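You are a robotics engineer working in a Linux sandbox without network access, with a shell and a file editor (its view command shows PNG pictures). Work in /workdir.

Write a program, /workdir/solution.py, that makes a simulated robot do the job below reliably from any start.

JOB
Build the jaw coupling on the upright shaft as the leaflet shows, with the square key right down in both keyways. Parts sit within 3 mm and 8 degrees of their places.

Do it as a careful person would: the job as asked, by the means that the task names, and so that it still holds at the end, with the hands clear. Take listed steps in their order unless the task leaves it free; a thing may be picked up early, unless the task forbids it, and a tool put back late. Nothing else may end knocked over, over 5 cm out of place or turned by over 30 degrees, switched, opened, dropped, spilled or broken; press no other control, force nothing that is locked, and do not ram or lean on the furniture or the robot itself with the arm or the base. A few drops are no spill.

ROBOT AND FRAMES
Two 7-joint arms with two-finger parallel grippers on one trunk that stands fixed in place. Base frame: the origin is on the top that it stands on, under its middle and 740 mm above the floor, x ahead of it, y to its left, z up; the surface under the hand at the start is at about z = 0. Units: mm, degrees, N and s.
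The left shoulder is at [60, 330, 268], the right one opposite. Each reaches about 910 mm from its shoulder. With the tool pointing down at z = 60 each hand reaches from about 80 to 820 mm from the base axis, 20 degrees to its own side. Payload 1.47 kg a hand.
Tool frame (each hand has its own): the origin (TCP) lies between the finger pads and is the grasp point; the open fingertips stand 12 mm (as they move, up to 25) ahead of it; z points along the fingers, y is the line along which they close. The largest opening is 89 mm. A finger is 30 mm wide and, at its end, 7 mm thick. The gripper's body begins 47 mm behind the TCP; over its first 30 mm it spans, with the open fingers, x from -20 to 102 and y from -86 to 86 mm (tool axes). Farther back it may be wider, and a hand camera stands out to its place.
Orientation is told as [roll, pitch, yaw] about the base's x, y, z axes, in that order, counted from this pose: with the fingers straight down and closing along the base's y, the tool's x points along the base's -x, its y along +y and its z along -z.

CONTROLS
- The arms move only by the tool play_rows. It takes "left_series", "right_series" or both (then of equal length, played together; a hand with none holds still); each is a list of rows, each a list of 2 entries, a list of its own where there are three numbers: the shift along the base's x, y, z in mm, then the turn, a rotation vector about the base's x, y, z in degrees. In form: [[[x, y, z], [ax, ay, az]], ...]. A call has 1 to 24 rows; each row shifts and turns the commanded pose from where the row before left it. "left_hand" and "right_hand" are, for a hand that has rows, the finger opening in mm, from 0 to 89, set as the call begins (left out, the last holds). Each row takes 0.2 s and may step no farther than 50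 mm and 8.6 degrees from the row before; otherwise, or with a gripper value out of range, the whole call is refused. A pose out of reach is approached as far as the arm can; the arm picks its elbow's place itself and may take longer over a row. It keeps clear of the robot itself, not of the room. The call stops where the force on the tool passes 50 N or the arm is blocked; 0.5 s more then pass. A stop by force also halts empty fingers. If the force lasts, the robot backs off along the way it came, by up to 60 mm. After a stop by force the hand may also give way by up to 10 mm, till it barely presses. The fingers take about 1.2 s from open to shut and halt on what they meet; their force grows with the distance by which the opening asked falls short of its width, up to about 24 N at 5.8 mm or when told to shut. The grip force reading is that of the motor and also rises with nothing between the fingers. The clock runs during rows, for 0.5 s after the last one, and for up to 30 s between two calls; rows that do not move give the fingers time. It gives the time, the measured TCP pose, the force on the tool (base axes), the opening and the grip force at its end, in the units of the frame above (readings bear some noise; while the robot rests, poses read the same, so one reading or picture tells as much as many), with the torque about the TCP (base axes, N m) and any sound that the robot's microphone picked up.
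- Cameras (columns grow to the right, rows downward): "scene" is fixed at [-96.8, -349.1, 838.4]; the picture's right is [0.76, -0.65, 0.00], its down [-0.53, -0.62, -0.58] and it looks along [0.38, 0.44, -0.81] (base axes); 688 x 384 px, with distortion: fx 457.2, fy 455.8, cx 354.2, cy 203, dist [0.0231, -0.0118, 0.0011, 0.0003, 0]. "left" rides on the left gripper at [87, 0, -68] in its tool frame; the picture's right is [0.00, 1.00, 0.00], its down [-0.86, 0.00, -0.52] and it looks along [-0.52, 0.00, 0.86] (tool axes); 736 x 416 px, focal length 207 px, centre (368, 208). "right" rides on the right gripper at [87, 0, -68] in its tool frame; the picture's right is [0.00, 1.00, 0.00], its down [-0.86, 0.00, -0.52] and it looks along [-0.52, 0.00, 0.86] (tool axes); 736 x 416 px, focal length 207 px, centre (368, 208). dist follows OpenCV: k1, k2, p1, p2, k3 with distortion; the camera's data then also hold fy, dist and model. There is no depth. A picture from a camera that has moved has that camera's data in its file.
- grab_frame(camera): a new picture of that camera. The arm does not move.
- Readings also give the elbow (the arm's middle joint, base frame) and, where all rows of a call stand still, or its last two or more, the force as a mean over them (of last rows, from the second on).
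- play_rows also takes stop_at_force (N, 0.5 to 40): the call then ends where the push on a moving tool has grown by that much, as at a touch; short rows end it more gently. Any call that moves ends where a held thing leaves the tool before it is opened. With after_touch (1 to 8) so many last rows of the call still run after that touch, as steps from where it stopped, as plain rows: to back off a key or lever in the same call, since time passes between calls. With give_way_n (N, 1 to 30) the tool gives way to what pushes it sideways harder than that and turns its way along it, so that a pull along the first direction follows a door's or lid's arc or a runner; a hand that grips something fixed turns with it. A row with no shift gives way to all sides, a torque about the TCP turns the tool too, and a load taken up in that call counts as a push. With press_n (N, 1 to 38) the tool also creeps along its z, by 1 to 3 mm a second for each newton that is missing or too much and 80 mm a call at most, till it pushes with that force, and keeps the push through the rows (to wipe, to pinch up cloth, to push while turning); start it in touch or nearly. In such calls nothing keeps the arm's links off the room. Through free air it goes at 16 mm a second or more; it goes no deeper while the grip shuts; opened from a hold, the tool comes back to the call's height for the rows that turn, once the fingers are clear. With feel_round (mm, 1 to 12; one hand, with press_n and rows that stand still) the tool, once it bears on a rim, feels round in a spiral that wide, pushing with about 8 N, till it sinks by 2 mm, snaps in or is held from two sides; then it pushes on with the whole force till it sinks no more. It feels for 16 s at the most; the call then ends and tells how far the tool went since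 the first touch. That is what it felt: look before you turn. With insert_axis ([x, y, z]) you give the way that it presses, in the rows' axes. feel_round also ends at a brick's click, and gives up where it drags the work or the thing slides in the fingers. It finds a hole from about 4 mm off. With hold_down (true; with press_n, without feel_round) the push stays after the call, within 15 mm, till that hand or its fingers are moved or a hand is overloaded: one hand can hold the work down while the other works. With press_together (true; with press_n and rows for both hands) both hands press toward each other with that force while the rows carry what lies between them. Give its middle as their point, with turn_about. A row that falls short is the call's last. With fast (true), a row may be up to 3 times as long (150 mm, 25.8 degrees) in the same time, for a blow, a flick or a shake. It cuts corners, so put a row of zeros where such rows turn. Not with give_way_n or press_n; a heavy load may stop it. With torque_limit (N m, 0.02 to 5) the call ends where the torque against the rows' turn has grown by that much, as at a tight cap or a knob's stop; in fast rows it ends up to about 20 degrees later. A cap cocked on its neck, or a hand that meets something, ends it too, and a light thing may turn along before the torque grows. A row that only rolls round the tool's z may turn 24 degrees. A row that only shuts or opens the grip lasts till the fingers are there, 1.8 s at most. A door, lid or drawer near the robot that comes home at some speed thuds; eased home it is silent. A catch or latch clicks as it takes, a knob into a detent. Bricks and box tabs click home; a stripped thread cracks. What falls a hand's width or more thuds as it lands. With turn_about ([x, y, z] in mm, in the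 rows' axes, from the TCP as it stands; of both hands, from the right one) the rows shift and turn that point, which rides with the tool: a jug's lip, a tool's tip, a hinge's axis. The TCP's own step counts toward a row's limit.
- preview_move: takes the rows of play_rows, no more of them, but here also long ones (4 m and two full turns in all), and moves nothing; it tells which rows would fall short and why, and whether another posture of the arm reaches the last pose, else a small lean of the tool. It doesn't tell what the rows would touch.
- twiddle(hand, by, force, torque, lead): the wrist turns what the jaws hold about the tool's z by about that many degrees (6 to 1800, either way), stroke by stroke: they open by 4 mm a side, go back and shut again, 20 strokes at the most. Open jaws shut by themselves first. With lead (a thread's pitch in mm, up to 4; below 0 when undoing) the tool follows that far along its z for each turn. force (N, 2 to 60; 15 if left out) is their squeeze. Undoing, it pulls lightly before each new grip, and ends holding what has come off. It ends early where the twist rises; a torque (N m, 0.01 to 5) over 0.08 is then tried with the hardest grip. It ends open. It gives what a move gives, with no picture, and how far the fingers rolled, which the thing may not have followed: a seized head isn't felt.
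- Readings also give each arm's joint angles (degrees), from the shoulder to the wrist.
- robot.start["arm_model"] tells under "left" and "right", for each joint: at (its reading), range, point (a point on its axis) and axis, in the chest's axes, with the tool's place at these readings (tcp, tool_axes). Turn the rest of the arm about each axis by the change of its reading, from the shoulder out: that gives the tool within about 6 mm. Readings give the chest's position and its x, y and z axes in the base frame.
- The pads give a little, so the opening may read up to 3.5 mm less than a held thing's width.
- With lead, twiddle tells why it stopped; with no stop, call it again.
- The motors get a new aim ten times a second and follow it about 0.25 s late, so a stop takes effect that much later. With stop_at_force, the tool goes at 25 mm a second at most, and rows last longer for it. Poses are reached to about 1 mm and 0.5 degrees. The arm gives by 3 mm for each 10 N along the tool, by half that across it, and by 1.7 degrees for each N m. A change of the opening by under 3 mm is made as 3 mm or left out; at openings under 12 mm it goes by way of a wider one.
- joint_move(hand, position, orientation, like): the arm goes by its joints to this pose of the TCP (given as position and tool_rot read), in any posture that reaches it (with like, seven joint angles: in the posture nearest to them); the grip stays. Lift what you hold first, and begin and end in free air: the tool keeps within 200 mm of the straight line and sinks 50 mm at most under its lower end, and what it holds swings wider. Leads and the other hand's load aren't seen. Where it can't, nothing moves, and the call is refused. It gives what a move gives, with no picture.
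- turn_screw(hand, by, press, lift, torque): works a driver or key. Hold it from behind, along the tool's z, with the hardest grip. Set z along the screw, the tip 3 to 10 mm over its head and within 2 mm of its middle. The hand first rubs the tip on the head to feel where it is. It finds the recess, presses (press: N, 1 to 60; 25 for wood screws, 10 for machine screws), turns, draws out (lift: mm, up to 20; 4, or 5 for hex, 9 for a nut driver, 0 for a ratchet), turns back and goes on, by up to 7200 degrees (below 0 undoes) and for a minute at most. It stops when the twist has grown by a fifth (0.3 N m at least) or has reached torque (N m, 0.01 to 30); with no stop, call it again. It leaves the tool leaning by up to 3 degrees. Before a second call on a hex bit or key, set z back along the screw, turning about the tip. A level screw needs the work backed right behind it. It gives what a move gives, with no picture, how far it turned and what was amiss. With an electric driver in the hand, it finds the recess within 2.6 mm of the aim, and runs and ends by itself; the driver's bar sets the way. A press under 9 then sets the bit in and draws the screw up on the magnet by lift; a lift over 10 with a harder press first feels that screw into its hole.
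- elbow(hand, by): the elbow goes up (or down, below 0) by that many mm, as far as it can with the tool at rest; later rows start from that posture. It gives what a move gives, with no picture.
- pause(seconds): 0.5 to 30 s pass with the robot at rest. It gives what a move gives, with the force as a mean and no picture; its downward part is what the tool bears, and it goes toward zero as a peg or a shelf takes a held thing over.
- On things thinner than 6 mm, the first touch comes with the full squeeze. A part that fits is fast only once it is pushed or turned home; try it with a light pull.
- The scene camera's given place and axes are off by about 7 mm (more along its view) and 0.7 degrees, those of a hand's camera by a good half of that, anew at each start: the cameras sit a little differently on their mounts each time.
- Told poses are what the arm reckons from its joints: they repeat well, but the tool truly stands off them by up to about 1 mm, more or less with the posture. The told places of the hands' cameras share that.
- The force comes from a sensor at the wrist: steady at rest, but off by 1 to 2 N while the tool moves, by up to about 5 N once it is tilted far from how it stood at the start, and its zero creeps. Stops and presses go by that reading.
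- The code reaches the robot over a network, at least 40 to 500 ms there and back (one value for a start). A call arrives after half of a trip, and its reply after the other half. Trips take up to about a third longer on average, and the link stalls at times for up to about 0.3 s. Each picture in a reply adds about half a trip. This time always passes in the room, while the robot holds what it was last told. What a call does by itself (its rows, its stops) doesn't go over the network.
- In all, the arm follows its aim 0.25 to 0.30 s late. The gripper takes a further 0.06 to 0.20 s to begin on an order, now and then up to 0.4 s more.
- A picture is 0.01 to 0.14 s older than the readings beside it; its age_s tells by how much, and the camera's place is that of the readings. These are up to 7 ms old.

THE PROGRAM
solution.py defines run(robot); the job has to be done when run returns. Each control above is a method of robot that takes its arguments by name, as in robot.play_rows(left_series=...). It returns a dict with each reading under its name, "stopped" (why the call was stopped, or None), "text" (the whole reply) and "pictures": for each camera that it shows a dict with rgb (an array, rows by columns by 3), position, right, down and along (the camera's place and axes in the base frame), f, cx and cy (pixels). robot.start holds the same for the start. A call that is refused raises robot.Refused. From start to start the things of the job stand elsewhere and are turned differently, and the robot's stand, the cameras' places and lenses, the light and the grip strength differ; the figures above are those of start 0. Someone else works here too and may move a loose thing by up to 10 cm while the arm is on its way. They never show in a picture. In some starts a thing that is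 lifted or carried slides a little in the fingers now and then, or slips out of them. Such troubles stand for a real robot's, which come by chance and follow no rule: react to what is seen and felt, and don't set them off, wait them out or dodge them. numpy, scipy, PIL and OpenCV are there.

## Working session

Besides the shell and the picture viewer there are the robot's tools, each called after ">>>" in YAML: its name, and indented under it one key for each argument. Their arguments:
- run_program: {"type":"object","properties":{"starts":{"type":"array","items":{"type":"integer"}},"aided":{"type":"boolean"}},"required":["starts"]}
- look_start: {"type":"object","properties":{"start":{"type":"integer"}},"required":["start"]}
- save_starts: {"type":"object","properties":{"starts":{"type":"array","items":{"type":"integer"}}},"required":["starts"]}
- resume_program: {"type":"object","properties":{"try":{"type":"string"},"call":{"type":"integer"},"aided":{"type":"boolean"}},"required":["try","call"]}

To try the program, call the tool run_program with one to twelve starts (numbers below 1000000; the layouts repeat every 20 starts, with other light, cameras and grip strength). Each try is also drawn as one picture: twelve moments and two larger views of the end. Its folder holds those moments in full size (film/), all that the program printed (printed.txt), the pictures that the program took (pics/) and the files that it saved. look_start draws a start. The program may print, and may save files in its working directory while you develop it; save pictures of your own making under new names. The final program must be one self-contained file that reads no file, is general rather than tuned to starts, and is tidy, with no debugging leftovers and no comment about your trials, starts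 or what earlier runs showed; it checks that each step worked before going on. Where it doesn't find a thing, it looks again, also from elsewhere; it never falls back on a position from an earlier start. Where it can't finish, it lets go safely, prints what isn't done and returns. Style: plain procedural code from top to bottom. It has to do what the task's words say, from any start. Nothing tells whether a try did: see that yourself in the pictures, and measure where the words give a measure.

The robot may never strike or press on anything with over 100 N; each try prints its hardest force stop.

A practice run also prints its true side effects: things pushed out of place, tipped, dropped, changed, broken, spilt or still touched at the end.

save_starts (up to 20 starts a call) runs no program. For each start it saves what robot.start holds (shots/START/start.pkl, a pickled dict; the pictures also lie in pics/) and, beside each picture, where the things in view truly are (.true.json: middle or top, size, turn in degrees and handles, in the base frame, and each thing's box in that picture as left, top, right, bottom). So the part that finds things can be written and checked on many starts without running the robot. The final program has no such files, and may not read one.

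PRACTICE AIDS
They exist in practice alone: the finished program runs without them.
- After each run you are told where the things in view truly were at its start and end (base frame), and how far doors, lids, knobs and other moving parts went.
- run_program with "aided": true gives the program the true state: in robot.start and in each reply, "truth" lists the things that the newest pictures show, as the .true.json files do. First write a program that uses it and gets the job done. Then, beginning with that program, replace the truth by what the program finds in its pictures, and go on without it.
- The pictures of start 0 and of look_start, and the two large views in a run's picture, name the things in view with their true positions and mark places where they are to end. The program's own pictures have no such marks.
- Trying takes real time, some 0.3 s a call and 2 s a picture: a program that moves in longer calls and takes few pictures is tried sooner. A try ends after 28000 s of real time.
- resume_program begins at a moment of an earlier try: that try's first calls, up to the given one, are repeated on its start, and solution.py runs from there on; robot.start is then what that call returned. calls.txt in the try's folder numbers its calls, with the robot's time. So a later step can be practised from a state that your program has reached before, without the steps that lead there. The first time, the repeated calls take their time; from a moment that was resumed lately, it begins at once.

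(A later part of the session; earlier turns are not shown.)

View /workdir/w/a.png

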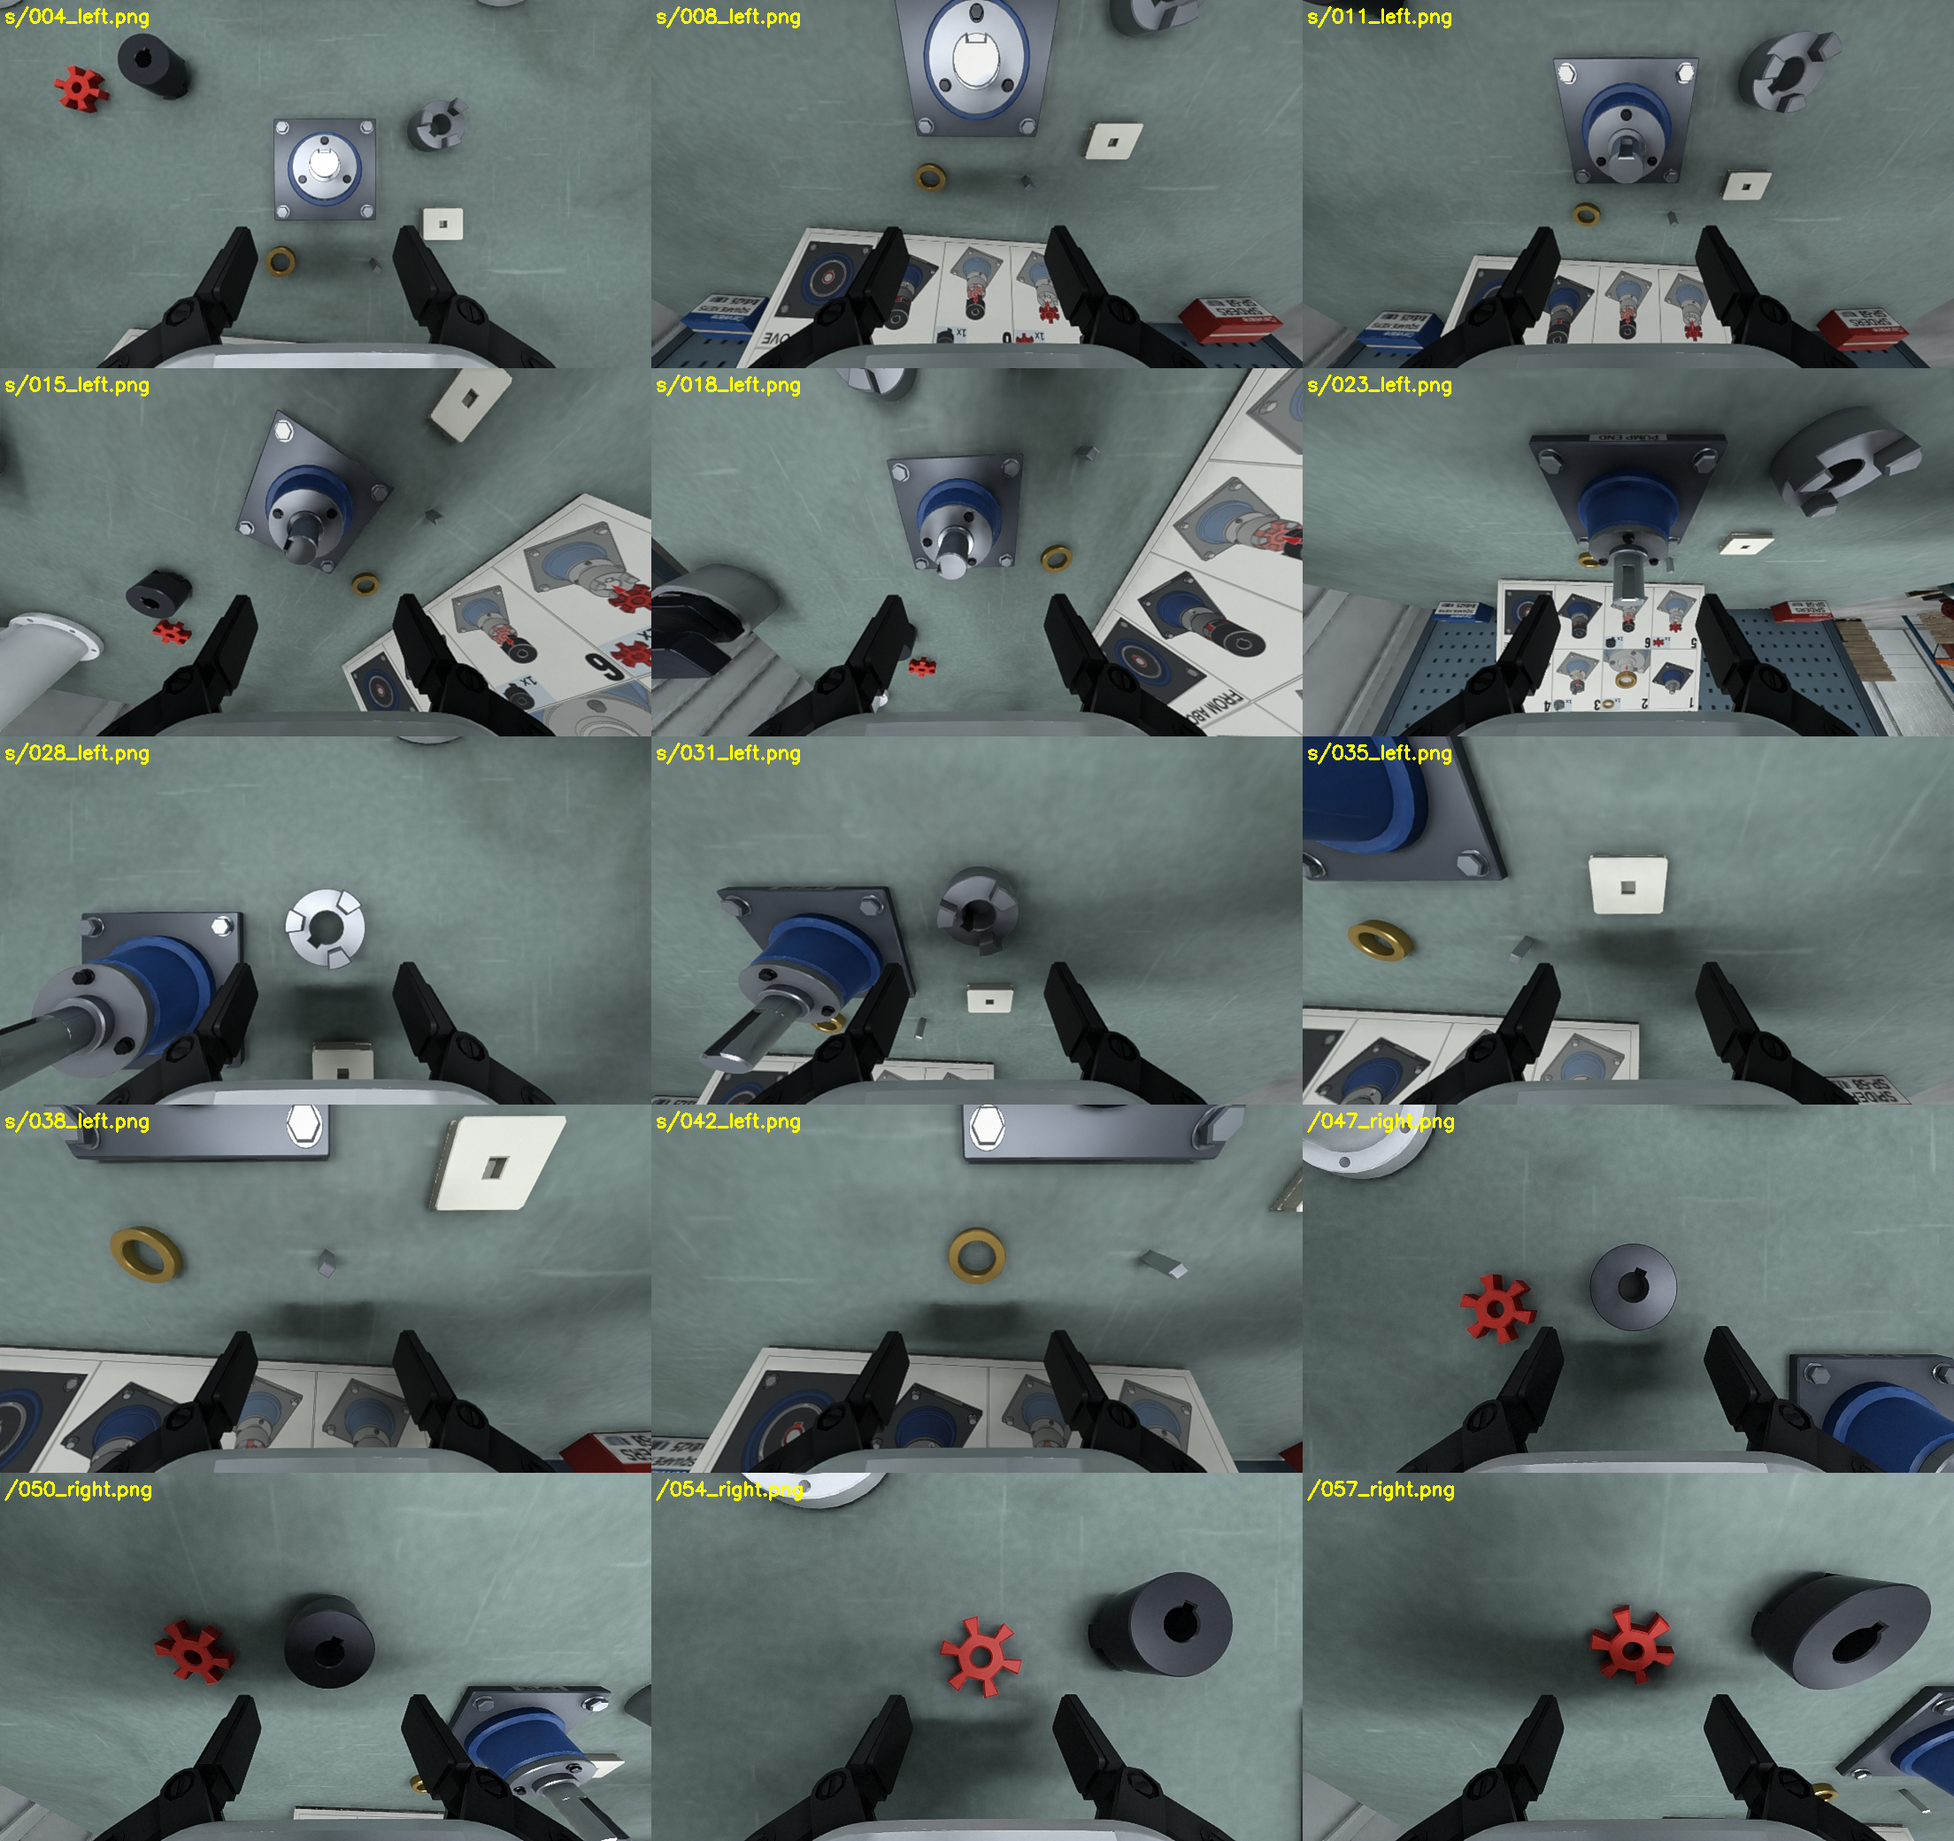

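```bash
cd /workdir && cat > w/vis.py <<'EOF'
import cv2, json, numpy as np, glob
def load(f):
    d=json.load(open(f[:-4]+'.json')); 
    d={k:(np.array(v) if isinstance(v,list) else v) for k,v in d.items()}
    d['rgb']=cv2.imread(f)[...,::-1].copy(); return d
def proj(c,P):
    q=np.asarray(P,float)-c['position']; z=q@c['along']
    return np.stack([c['cx']+c['f']*(q@c['right'])/z, c['cy']+c['f']*(q@c['down'])/z],-1)
def ray(c,uv):
    uv=np.asarray(uv,float)
    return c['along']+((uv[...,0]-c['cx'])/c['f'])[...,None]*c['right']+((uv[...,1]-c['cy'])/c['f'])[...,None]*c['down']
def onz(c,uv,z):
    d=ray(c,uv); return c['position']+d*((z-c['position'][2])/d[...,2])[...,None]
def ortho(c,x,y,z,half=40,res=0.15):
    g=np.arange(-half,half+1e-6,res)
    X,Y=np.meshgrid(x-g,y-g,indexing='ij')
    uv=proj(c,np.stack([X,Y,np.full_like(X,z)],-1)).astype(np.float32)
    return cv2.remap(c['rgb'],uv[...,0],uv[...,1],cv2.INTER_CUBIC)
def grid(ims,n):
    h=max(i.shape[0] for i in ims); w=max(i.shape[1] for i in ims)
    ims=[cv2.copyMakeBorder(i,0,h-i.shape[0],0,w-i.shape[1],0) for i in ims]
    ims=ims+[ims[0]*0]*(-len(ims)%n)
    return np.vstack([np.hstack(ims[r:r+n]) for r in range(0,len(ims),n)])
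def save(f,im): cv2.imwrite(f,np.ascontiguousarray(im[...,::-1]))
def gam(a,g=0.7): return np.clip(255*(a/255.)**g,0,255).astype(np.uint8)
def crop(c,u,v,r=60,k=5): 
    M=np.array([[k,0,k*(r-u)],[0,k,k*(r-v)]],float)
    return cv2.warpAffine(c['rgb'],M,(2*r*k,2*r*k),flags=cv2.INTER_CUBIC)
EOF
python3 -c "
import sys; sys.path.insert(0,'w')
from vis import *
L=lambda n: load(glob.glob(f'runs/003_start0/pics/{n:03d}_*.png')[0])
ims=[crop(L(4),366,186),crop(L(8),366,65),crop(L(11),366,160),crop(L(23),370,220),crop(L(28),368,215),crop(L(31),368,200),crop(L(47),374,206),crop(L(54),373,208),crop(L(31),130,330)]
save('w/a.png',gam(grid(ims,3)))
"
```

```text
(no output)
```

View /workdir/w/a.png

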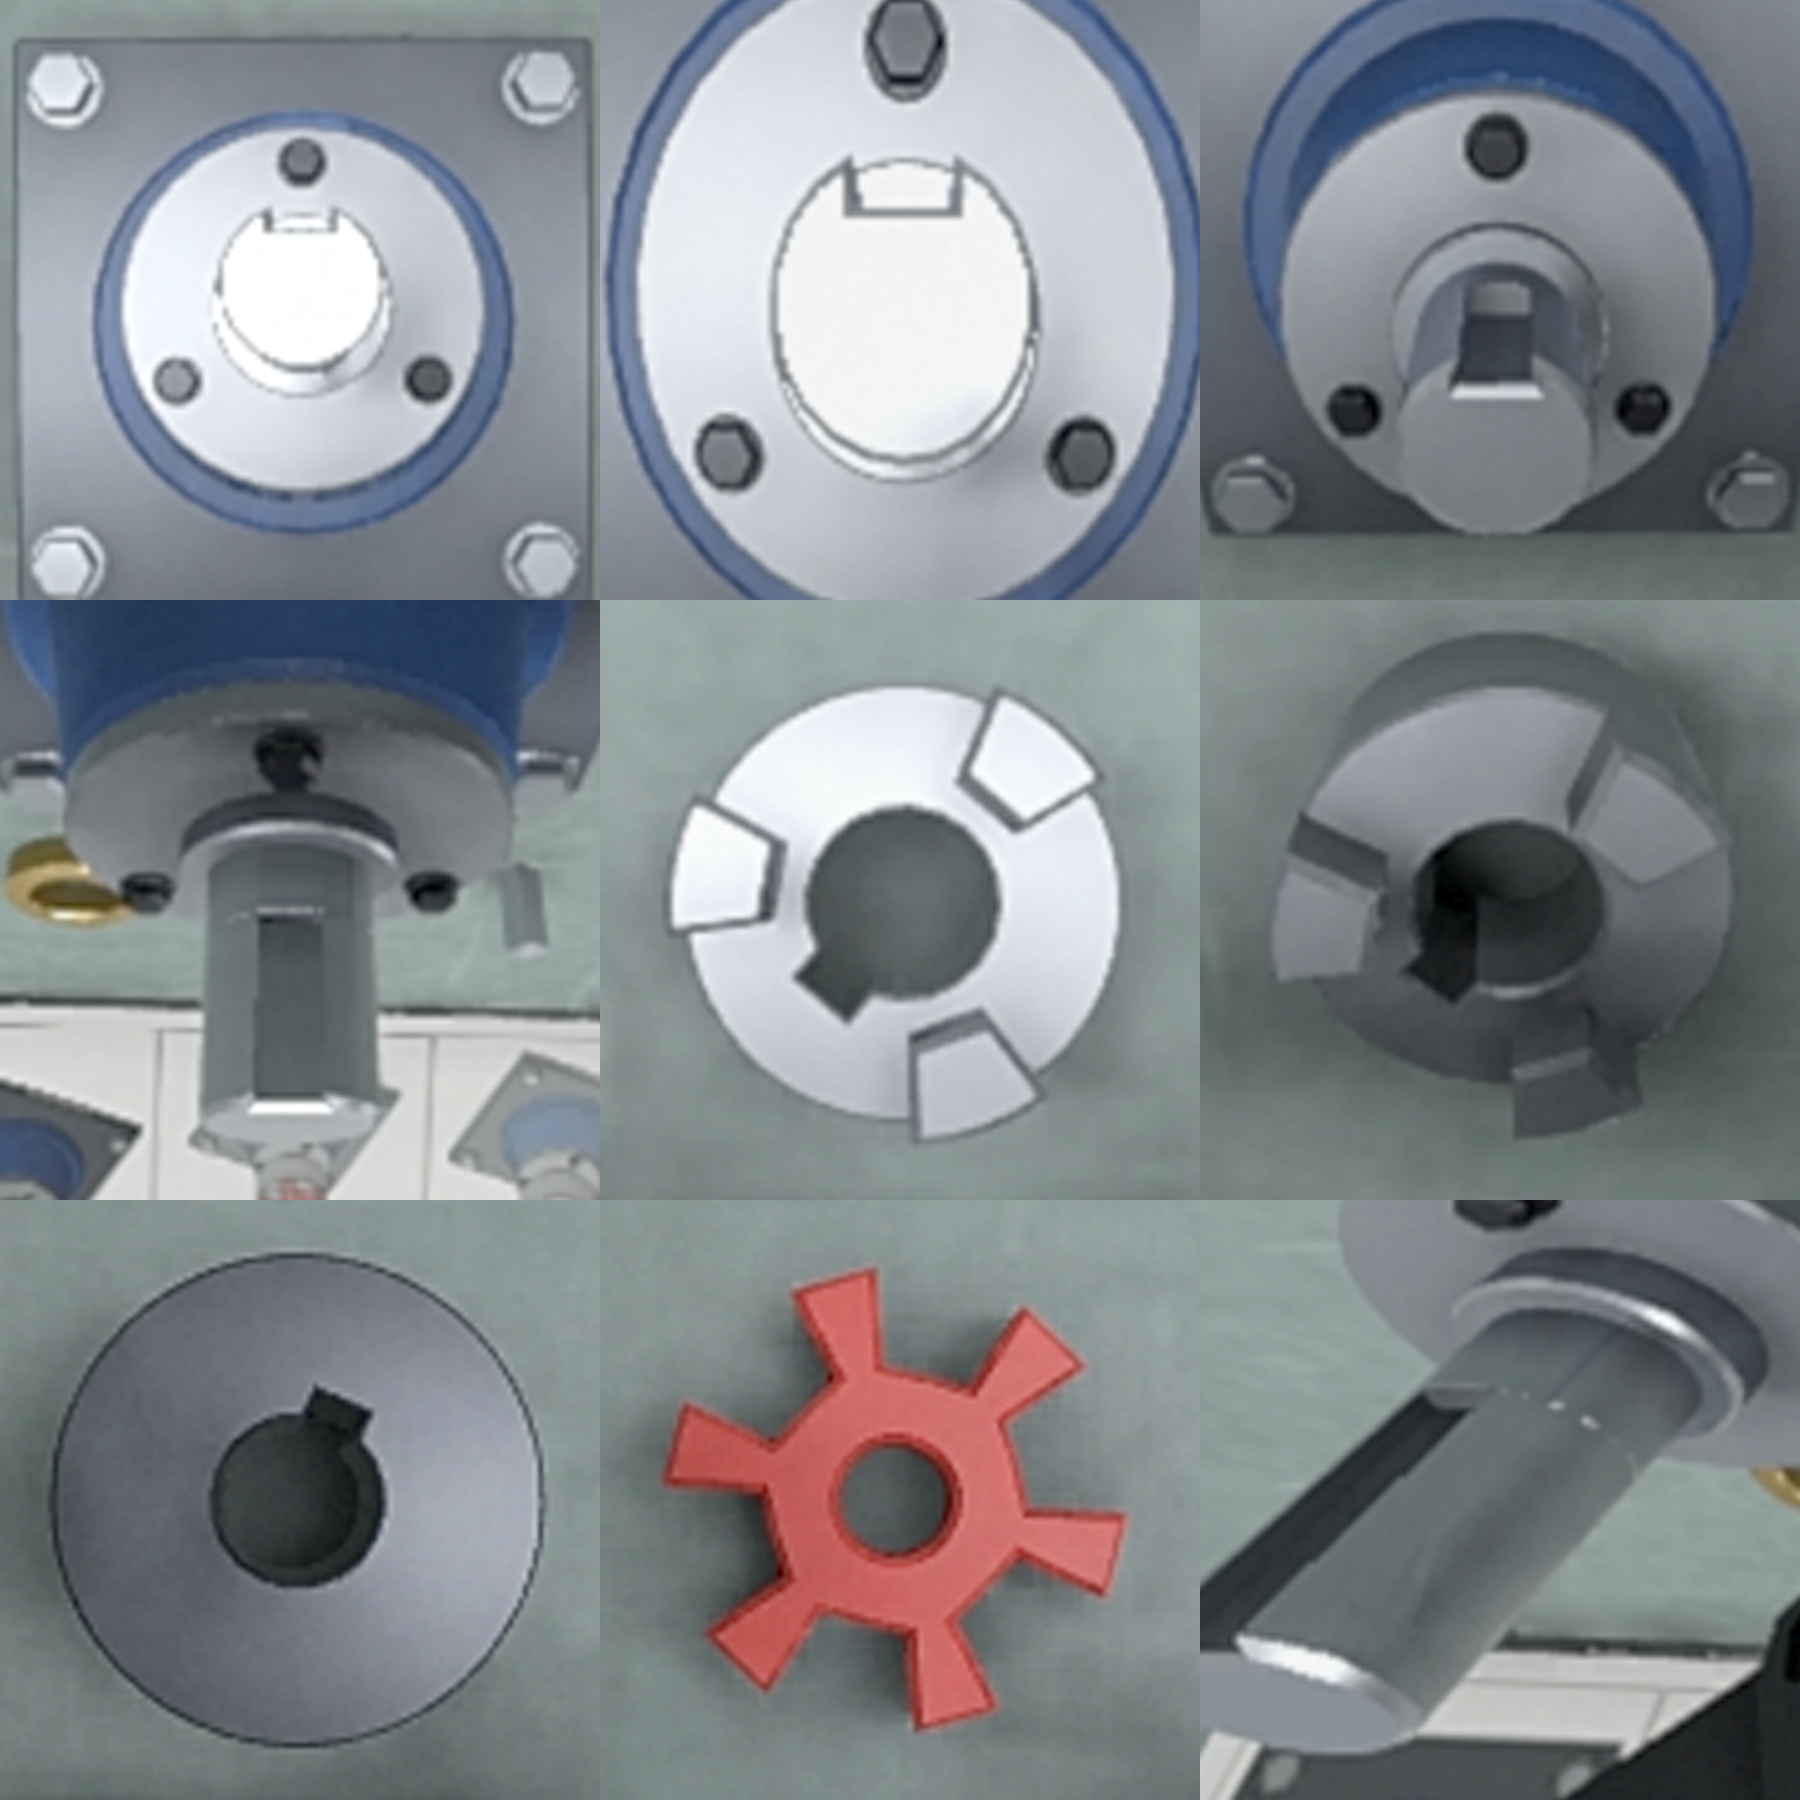

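```bash
cd /workdir && python3 -c "
import sys; sys.path.insert(0,'w')
from vis import *
L=lambda n: load(glob.glob(f'runs/003_start0/pics/{n:03d}_*.png')[0])
C={4:(366,186,0,0),8:(366,65,1,0),11:(366,160,2,0),23:(370,220,0,1),28:(368,215,1,1),31:(368,200,2,1),47:(374,206,0,2),54:(373,208,1,2)}
def uv(n,x,y):
    u,v,i,j=C[n]; return np.array([(x-600*i)/5-60+u,(y-600*j)/5-60+v])
def tri(obs):
    A=np.zeros((3,3));b=np.zeros(3)
    for n,x,y in obs:
        c=L(n);d=ray(c,uv(n,x,y));d/=np.linalg.norm(d);M=np.eye(3)-np.outer(d,d);A+=M;b+=M@c['position']
    P=np.linalg.solve(A,b); return P.round(1),[np.round(proj(L(n),P)-uv(n,x,y),1) for n,x,y in obs]
print('kw corner L',tri([(4,266,232),(8,848,214),(11,1452,398),(23,248,1112)]))
print('kw corner R',tri([(4,336,232),(8,960,214),(11,1544,398),(23,332,1112)]))
print('bolt front',tri([(4,301,161),(8,905,40),(11,1497,152),(23,290,765)]))
print('bolt L',tri([(4,176,381),(8,728,454),(11,1353,415),(23,146,897)]))
print('bolt R',tri([(4,428,380),(8,1083,455),(11,1643,412),(23,432,897)]))
print('kw floor',tri([(11,1500,312),(23,290,918)]))
print('hub kw',tri([(28,796,976),(31,1403,970)]),tri([(28,848,1022),(31,1455,1002)]))
print('hub jaw',tri([(28,672,931),(31,1280,980)]),tri([(28,918,1140),(31,1516,1137)]))
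"
python3 -c "
import sys; sys.path.insert(0,'/workdir/w')
from vis import *
ims=[]
for i in range(20):
    t=json.load(open(f'/workdir/shots/{i}/pics/000_left.true.json'))['things']+json.load(open(f'/workdir/shots/{i}/pics/000_scene.true.json'))['things']
    kb=[o for o in t if o['name']=='key block'][0]['centre']
    print(i,kb)
    for h in ['left','right']:
        c=load(f'/workdir/shots/{i}/pics/000_{h}.png')
        ims.append(gam(ortho(c,kb[0]-65,kb[1]-150,110,55,0.45)))
save('/workdir/w/a.png',grid(ims,8))
"
```

```text
kw corner L (array([331.6,  95.5,  99.6]), [array([0.1, 0.2]), array([-0.4, -2.6]), array([0.4, 1.7]), array([-0.1, -0.8])])
kw corner R (array([331.6, 105.1,  99.6]), [array([0.5, 0.1]), array([ 1.1, -2.5]), array([-0.3,  1.6]), array([-1. , -0.8])])
bolt front (array([313.1, 100.2,  61.8]), [array([ 0.3, -0. ]), array([ 0.4, -1.4]), array([0. , 1.1]), array([-0.7, -0.5])])
bolt L (array([350.6,  78.4,  62.2]), [array([-0.2,  0. ]), array([-0.2, -1.4]), array([0.2, 1.3]), array([ 0.1, -0.5])])
bolt R (array([350.6, 121.8,  62.1]), [array([ 0.4, -0. ]), array([ 0.3, -1.5]), array([0.3, 1.4]), array([-0.9, -0.6])])
kw floor (array([329.3, 100.5,  75.5]), [array([ 0.1, -0. ]), array([-0.1,  0. ])])
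hub kw (array([297.3, 224.9,  26.8]), [array([ 0.2, -0. ]), array([-0.2,  0. ])]) (array([303.5, 231.5,  25.2]), [array([ 0.3, -0. ]), array([-0.3,  0. ])])
hub jaw (array([290.8, 211.7,  39.1]), [array([0.3, 0. ]), array([-0.3,  0. ])]) (array([315.2, 239.9,  39. ]), [array([-0.1, -0. ]), array([0.1, 0. ])])
0 [405.0, 250.0, 6.0]
1 [355.0, -100.0, 6.0]
2 [405.0, 50.0, 6.0]
3 [355.0, 100.0, 6.0]
4 [405.0, 150.0, 6.0]
5 [355.0, -100.0, 6.0]
6 [405.0, 50.0, 6.0]
7 [305.0, -50.0, 6.0]
8 [405.0, 150.0, 6.0]
9 [405.0, 150.0, 6.0]
10 [355.0, 200.0, 6.0]
11 [405.0, 250.0, 6.0]
12 [405.0, 50.0, 6.0]
13 [405.0, 150.0, 6.0]
14 [405.0, 50.0, 6.0]
15 [405.0, -100.0, 6.0]
16 [289.0, 145.0, 6.0]
17 [405.0, 150.0, 6.0]
18 [355.0, 100.0, 6.0]
19 [405.0, 150.0, 6.0]
```

View /workdir/w/a.png

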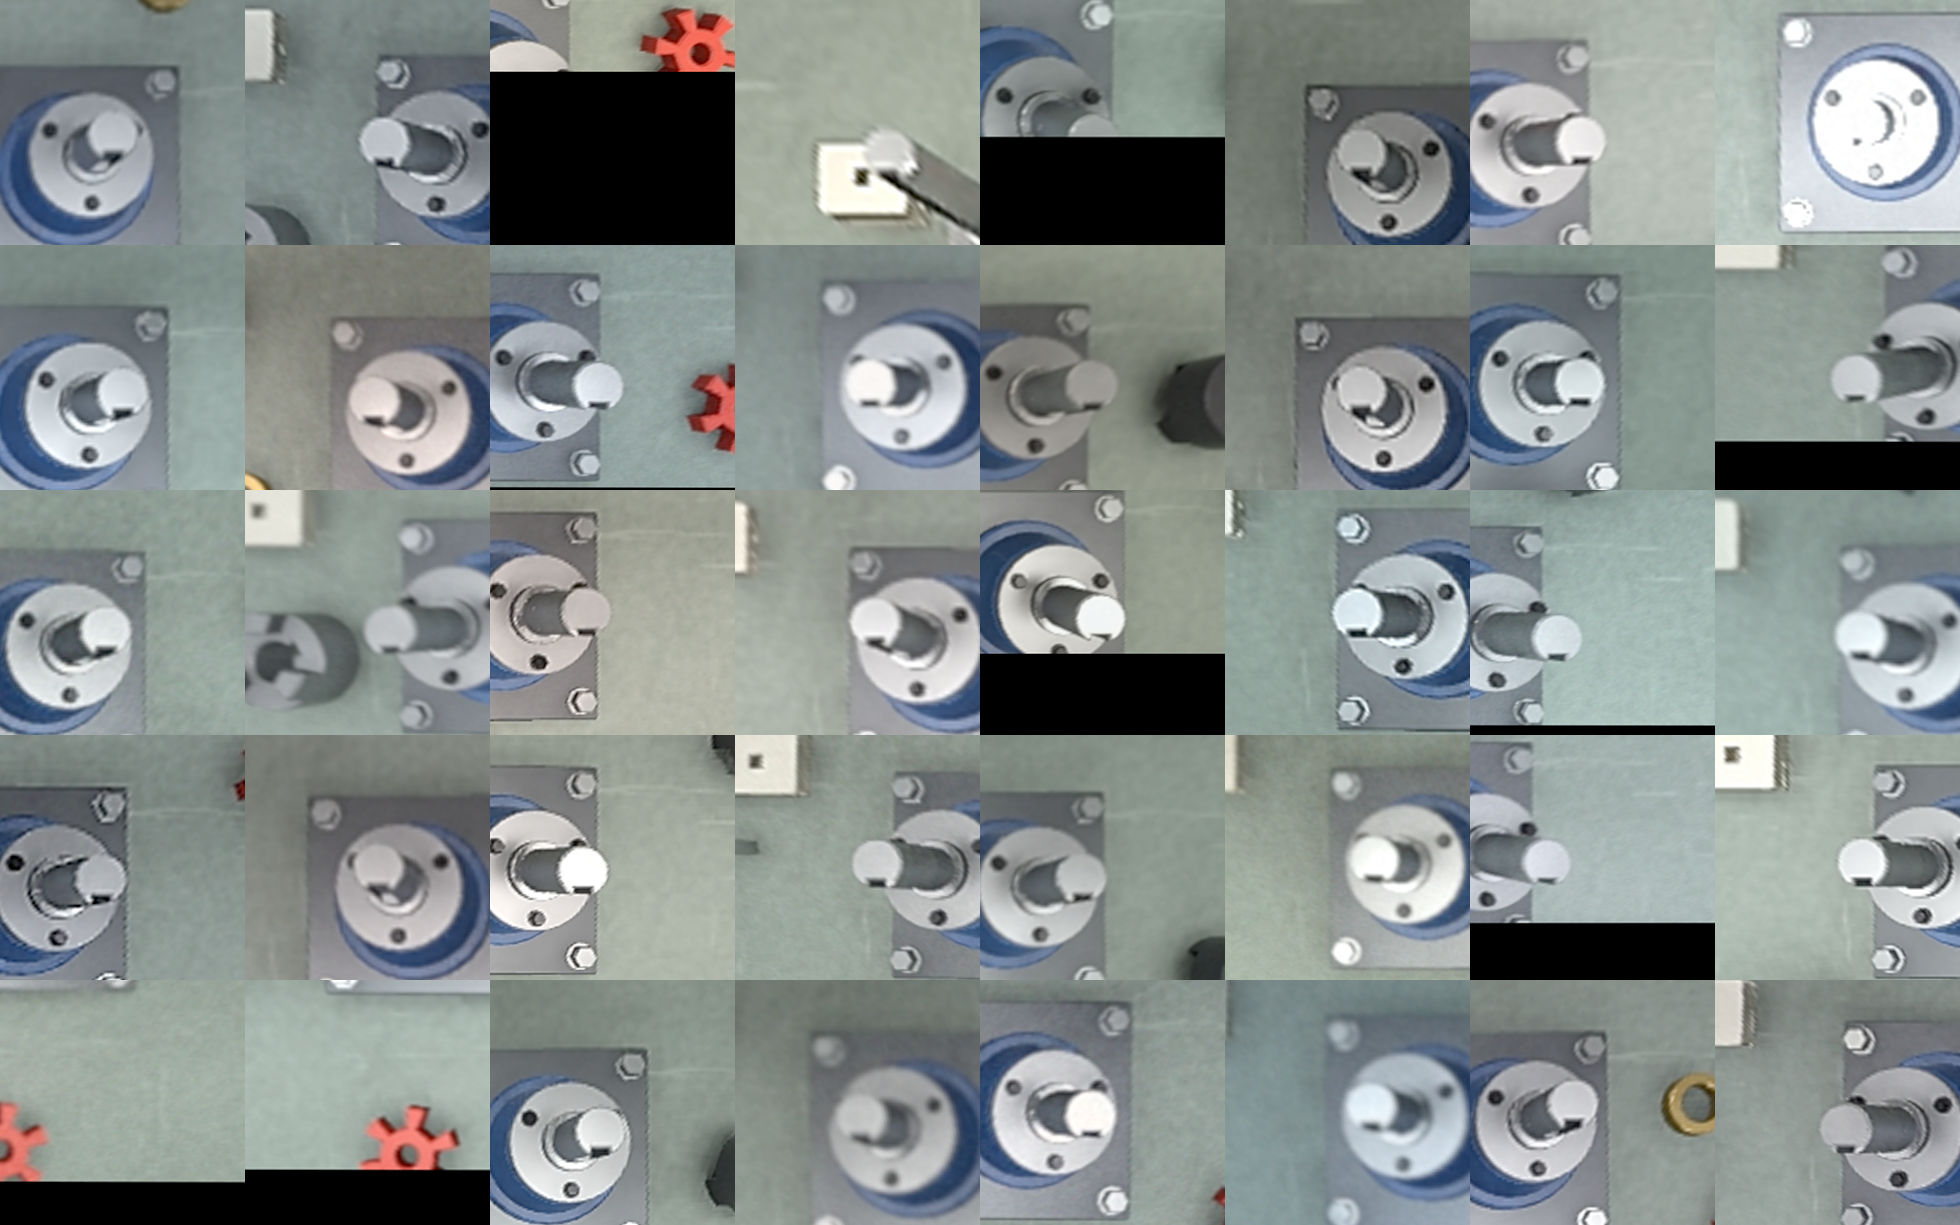

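```bash
cd /workdir && python3 -c "
import sys; sys.path.insert(0,'/workdir/w')
from vis import *
import pickle
T={}
for i in range(20):
    d={}
    for c in ['scene','left','right']:
        for o in json.load(open(f'shots/{i}/pics/000_{c}.true.json'))['things']: d[o['name']]=o
    T[i]=d
    kb=d['key block']['centre']
    print(i,'kb',kb[:2],' | '.join(f\"{k.split()[0]} {int(o['centre'][0])},{int(o['centre'][1])},{int(o['yaw'])}\"+(' TILT' if o['tilt'] else '') for k,o in sorted(d.items()) if k!='key block'))
pickle.dump(T,open('w/truth0.pkl','wb'))
"
```

```text
0 kb [405.0, 250.0] black 213,-101,-114 | brass 454,42,77 | grey 283,237,49 | leaflet 656,44,-95 | red 231,-210,-164 | square 456,163,145
1 kb [355.0, -100.0] black 384,-581,82 | brass 180,-374,-7 | grey 135,-192,-79 | leaflet 624,-336,-91 | red 301,-395,140 | square 235,-135,77
2 kb [405.0, 50.0] black 343,-270,74 | brass 328,75,146 | grey 345,226,67 | leaflet 621,-128,-87 | red 438,-186,-123 | square 252,-13,-145
3 kb [355.0, 100.0] black 211,-257,105 | brass 98,-42,164 | grey 183,270,69 | leaflet 581,-21,-97 | red 397,-21,56 | square 393,183,-24
4 kb [405.0, 150.0] black 470,-233,-60 | brass 285,122,-95 | grey 211,143,-5 | leaflet 637,57,-96 | red 179,-152,102 | square 492,219,176
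5 kb [355.0, -100.0] black 409,-474,-55 | brass 247,16,4 | grey 434,-205,46 | leaflet 635,-190,-83 | red 266,-403,171 | square 476,-46,33
6 kb [405.0, 50.0] black 338,-239,-139 | brass 477,-93,46 | grey 467,206,109 | leaflet 643,-43,-89 | red 141,13,163 | square 292,9,-157
7 kb [305.0, -50.0] black 79,-201,136 | brass 127,-26,-2 | grey 314,104,-23 | leaflet 489,-187,-78 | red 256,-490,-55 | square 153,-85,67
8 kb [405.0, 150.0] black 250,-114,97 | brass 469,-68,78 | grey 315,126,30 | leaflet 656,-68,-84 | red 368,-161,-136 | square 500,160,-95
9 kb [405.0, 150.0] black 182,-175,-160 | brass 466,70,-16 | grey 215,75,-93 | leaflet 687,90,-99 | red 465,-160,1 | square 483,125,67
10 kb [355.0, 200.0] black 355,-121,-180 | brass 143,56,-152 | grey 416,-2,-150 | leaflet 643,137,-95 | red 440,-254,71 | square 407,265,-96
11 kb [405.0, 250.0] black 449,12,53 | brass 227,5,34 | grey 228,248,2 | leaflet 707,87,-87 | red 303,-224,122 | square 435,130,152
12 kb [405.0, 50.0] black 210,-116,22 | brass 472,-139,-86 | grey 371,181,-49 | leaflet 651,-201,-103 | red 407,-261,-134 | square 257,51,149
13 kb [405.0, 150.0] black 420,-172,57 | brass 472,-58,-57 | grey 346,226,-103 | leaflet 680,-78,-97 | red 364,-274,-71 | square 351,162,98
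14 kb [405.0, 50.0] black 281,-243,1 | brass 478,-67,4 | grey 410,170,-22 | leaflet 693,-198,-84 | red 208,-147,83 | square 441,-4,115
15 kb [405.0, -100.0] black 475,-215,-155 | brass 214,-291,-115 | grey 237,-140,2 | leaflet 685,-310,-82 | red 493,-475,8 | square 450,-141,-164
16 kb [289.0, 145.0] black 216,-286,49 | brass 307,-162,-118 | grey 493,238,-21 | leaflet 629,-36,-83 | red 176,15,-10 | square 306,176,-54
17 kb [405.0, 150.0] black 321,-134,-35 | brass 265,153,8 | grey 145,88,56 | leaflet 706,50,-94 | red 449,-180,-80 | square 254,12,102 TILT
18 kb [355.0, 100.0] black 473,-151,22 | brass 294,115,-147 | grey 110,-4,76 | leaflet 656,-68,-84 | red 218,-192,-132 | square 414,149,107
19 kb [405.0, 150.0] black 179,-59,-36 | brass 354,-122,-17 | grey 322,201,-64 | leaflet 614,-93,-87 | red 283,-162,-76 | square 470,205,133
```

View /workdir/w/scene1.png

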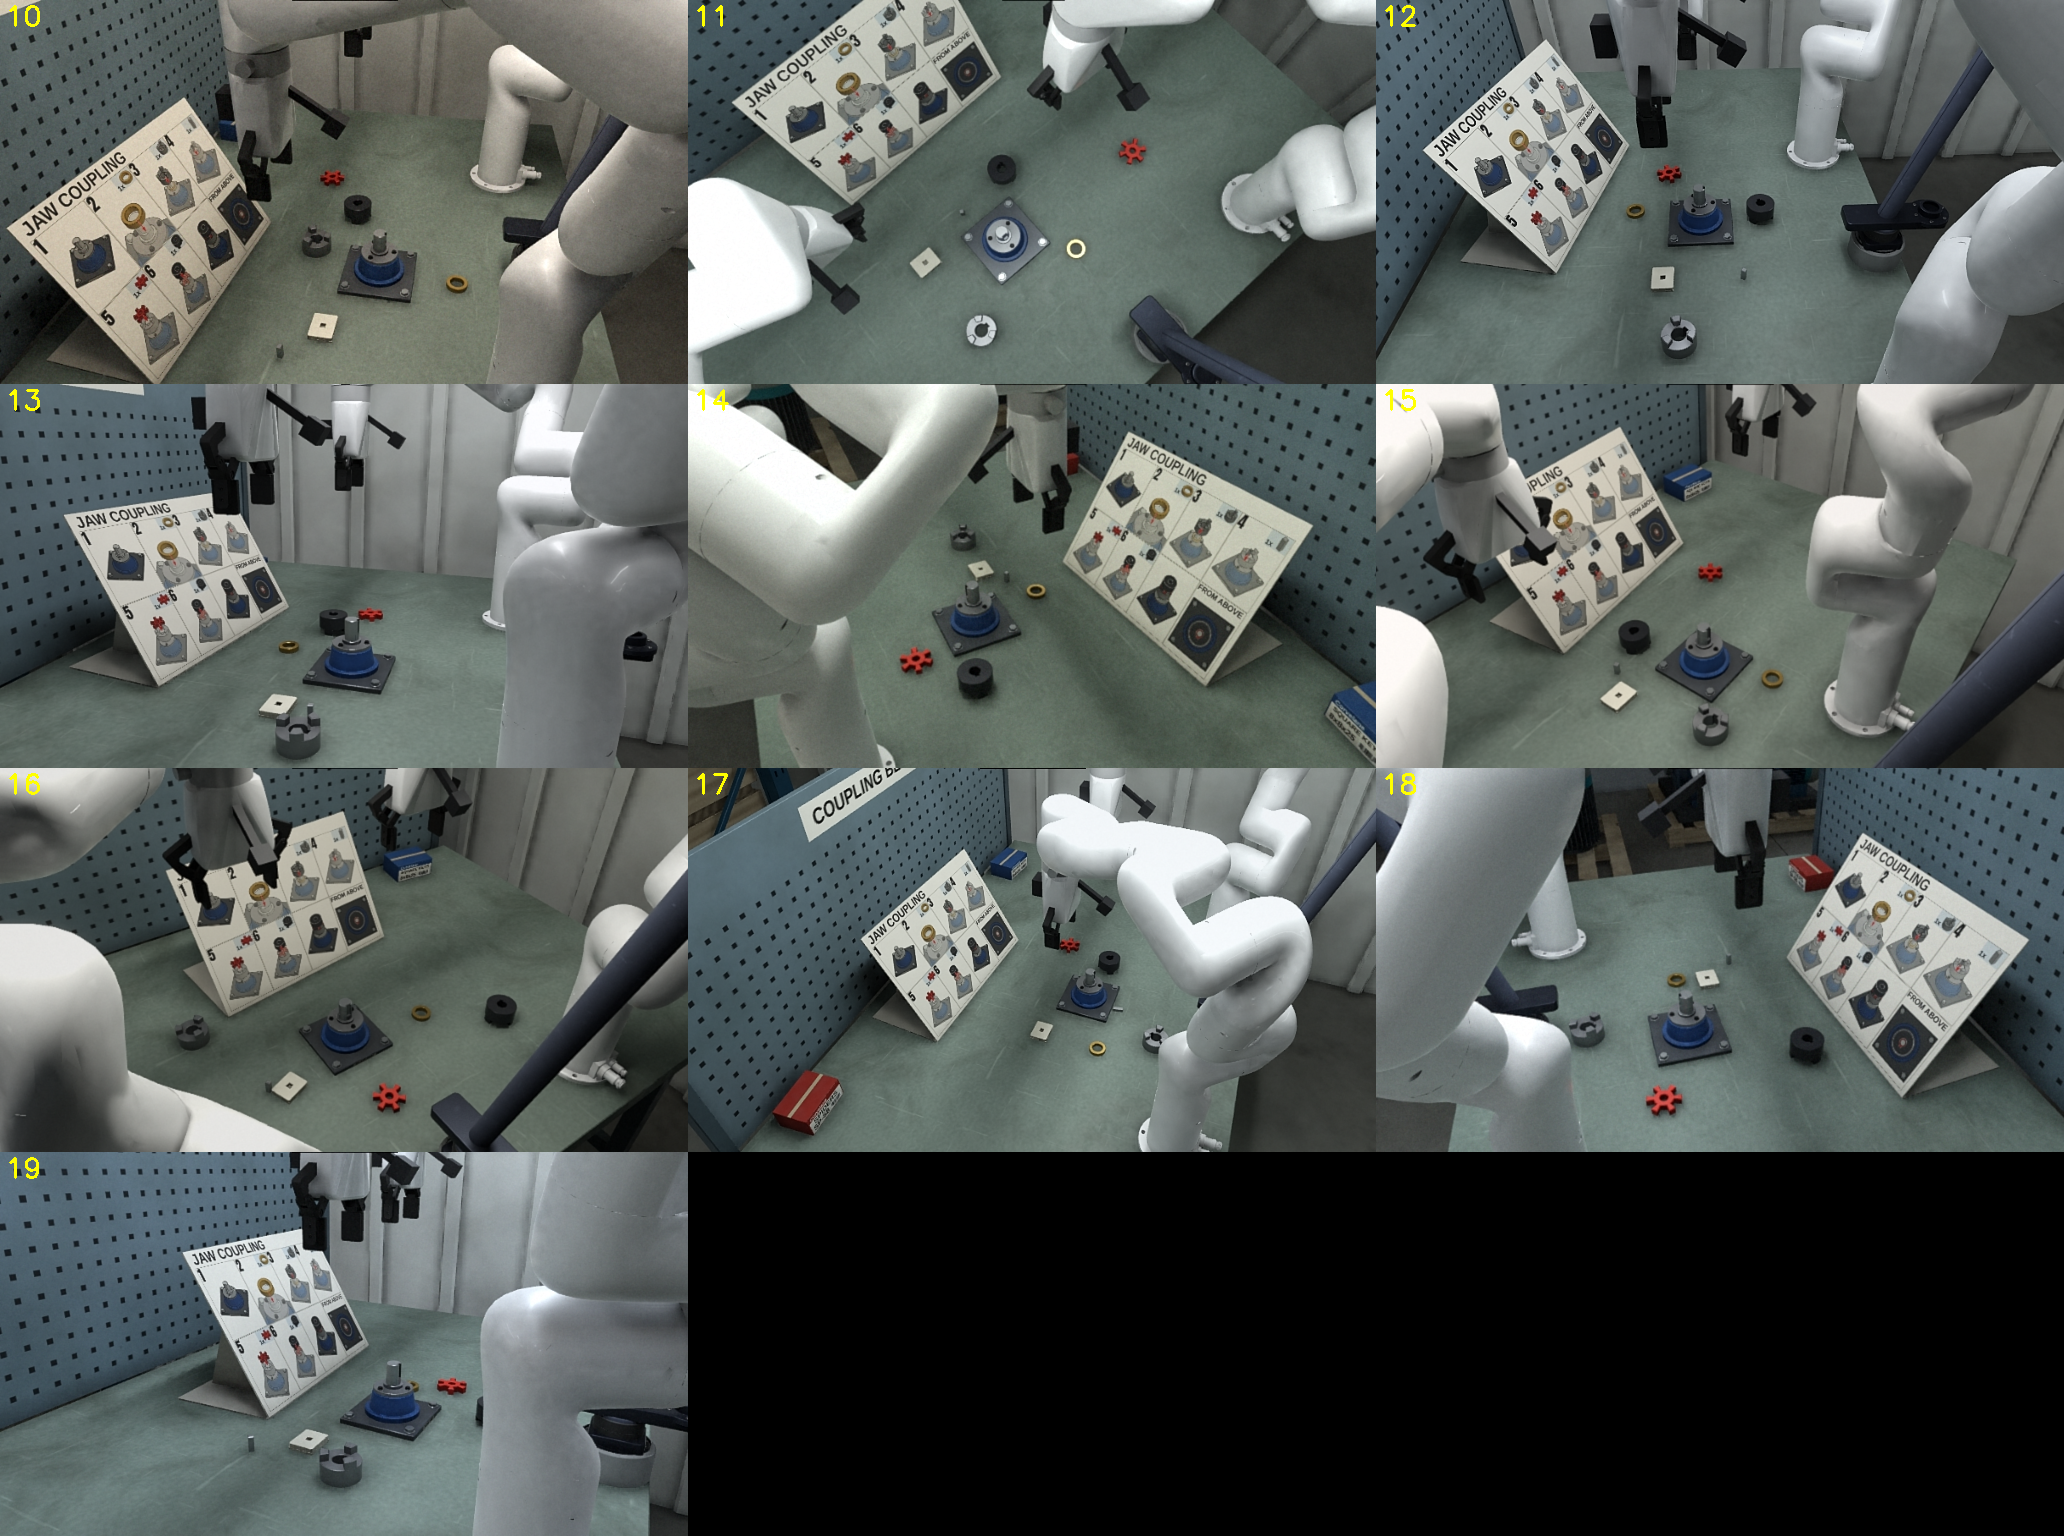

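```bash
cd /workdir && python3 -c "
import sys; sys.path.insert(0,'/workdir/w')
from vis import *
import pickle
T=pickle.load(open('w/truth0.pkl','rb'))
print(T[17]['square key']); print(T[16]['square key'],T[16]['key block'])
ims=[]
for i in (16,17):
    for h in ['left','right']:
        c=load(f'/workdir/shots/{i}/pics/000_{h}.png')
        k=T[i]['square key']['centre']
        ims.append(gam(ortho(c,k[0],k[1],0,100,0.35)))
save('w/a.png',grid(ims,2))
"
```

```text
{'name': 'square key', 'centre': [254.0, 12.0, 4.0], 'size': [8.0, 8.0, 25.0], 'yaw': 102.0, 'tilt': 90, 'foot_top_z': [0.0, 8.0], 'box': [454, 58, 460, 76]}
{'name': 'square key', 'centre': [306.0, 176.0, 13.0], 'size': [8.0, 8.0, 25.0], 'yaw': -54.0, 'tilt': 0, 'foot_top_z': [0.0, 25.0], 'box': [537, 100, 552, 107]} {'name': 'key block', 'centre': [289.0, 145.0, 6.0], 'size': [50.0, 40.0, 11.0], 'yaw': -69.0, 'tilt': 0, 'foot_top_z': [0.0, 11.0], 'box': [512, 75, 546, 109]}
```

View /workdir/w/a.png

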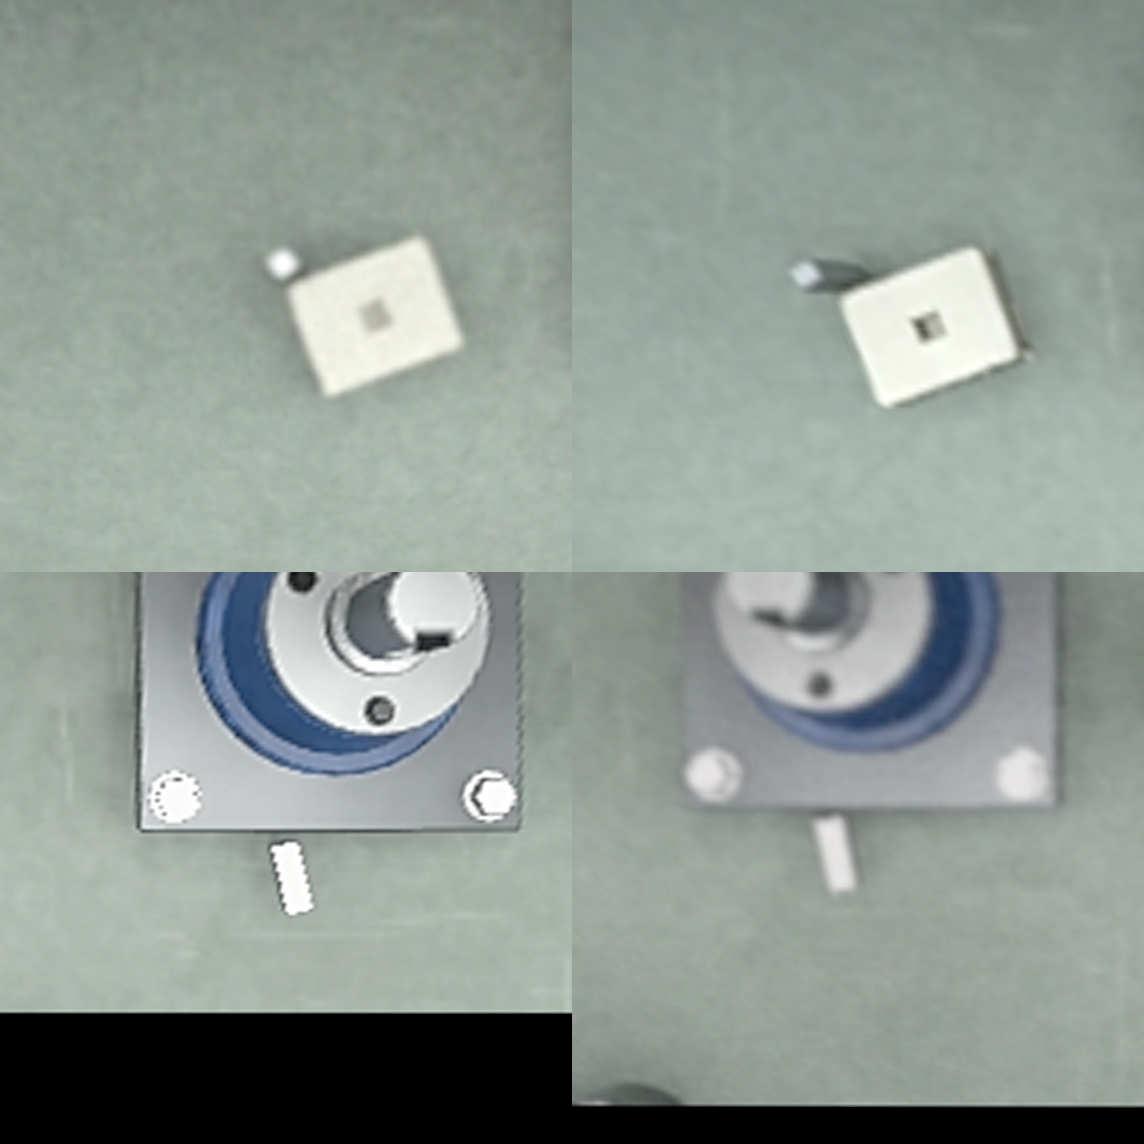

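>>> save_starts:
  starts: [20,21,22,23,24,25,26,27,28,29,30,31,32,33,34,35,36,37,38,39]

```text
shots/20: start.pkl, pics/000_scene.true.json, pics/000_right.true.json, pics/000_left.true.json
shots/21: start.pkl, pics/000_scene.true.json, pics/000_right.true.json, pics/000_left.true.json
shots/22: start.pkl, pics/000_scene.true.json, pics/000_right.true.json, pics/000_left.true.json
shots/23: start.pkl, pics/000_scene.true.json, pics/000_right.true.json, pics/000_left.true.json
shots/24: start.pkl, pics/000_scene.true.json, pics/000_right.true.json, pics/000_left.true.json
shots/25: start.pkl, pics/000_scene.true.json, pics/000_right.true.json, pics/000_left.true.json
shots/26: start.pkl, pics/000_scene.true.json, pics/000_right.true.json, pics/000_left.true.json
shots/27: start.pkl, pics/000_scene.true.json, pics/000_right.true.json, pics/000_left.true.json
shots/28: start.pkl, pics/000_scene.true.json, pics/000_right.true.json, pics/000_left.true.json
shots/29: start.pkl, pics/000_scene.true.json, pics/000_right.true.json, pics/000_left.true.json
shots/30: start.pkl, pics/000_scene.true.json, pics/000_right.true.json, pics/000_left.true.json
shots/31: start.pkl, pics/000_scene.true.json, pics/000_right.true.json, pics/000_left.true.json
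shots/32: start.pkl, pics/000_scene.true.json, pics/000_right.true.json, pics/000_left.true.json
shots/33: start.pkl, pics/000_scene.true.json, pics/000_right.true.json, pics/000_left.true.json
shots/34: start.pkl, pics/000_scene.true.json, pics/000_right.true.json, pics/000_left.true.json
shots/35: start.pkl, pics/000_scene.true.json, pics/000_right.true.json, pics/000_left.true.json
shots/36: start.pkl, pics/000_scene.true.json, pics/000_right.true.json, pics/000_left.true.json
shots/37: start.pkl, pics/000_scene.true.json, pics/000_right.true.json, pics/000_left.true.json
shots/38: start.pkl, pics/000_scene.true.json, pics/000_right.true.json, pics/000_left.true.json
shots/39: start.pkl, pics/000_scene.true.json, pics/000_right.true.json, pics/000_left.true.json
```

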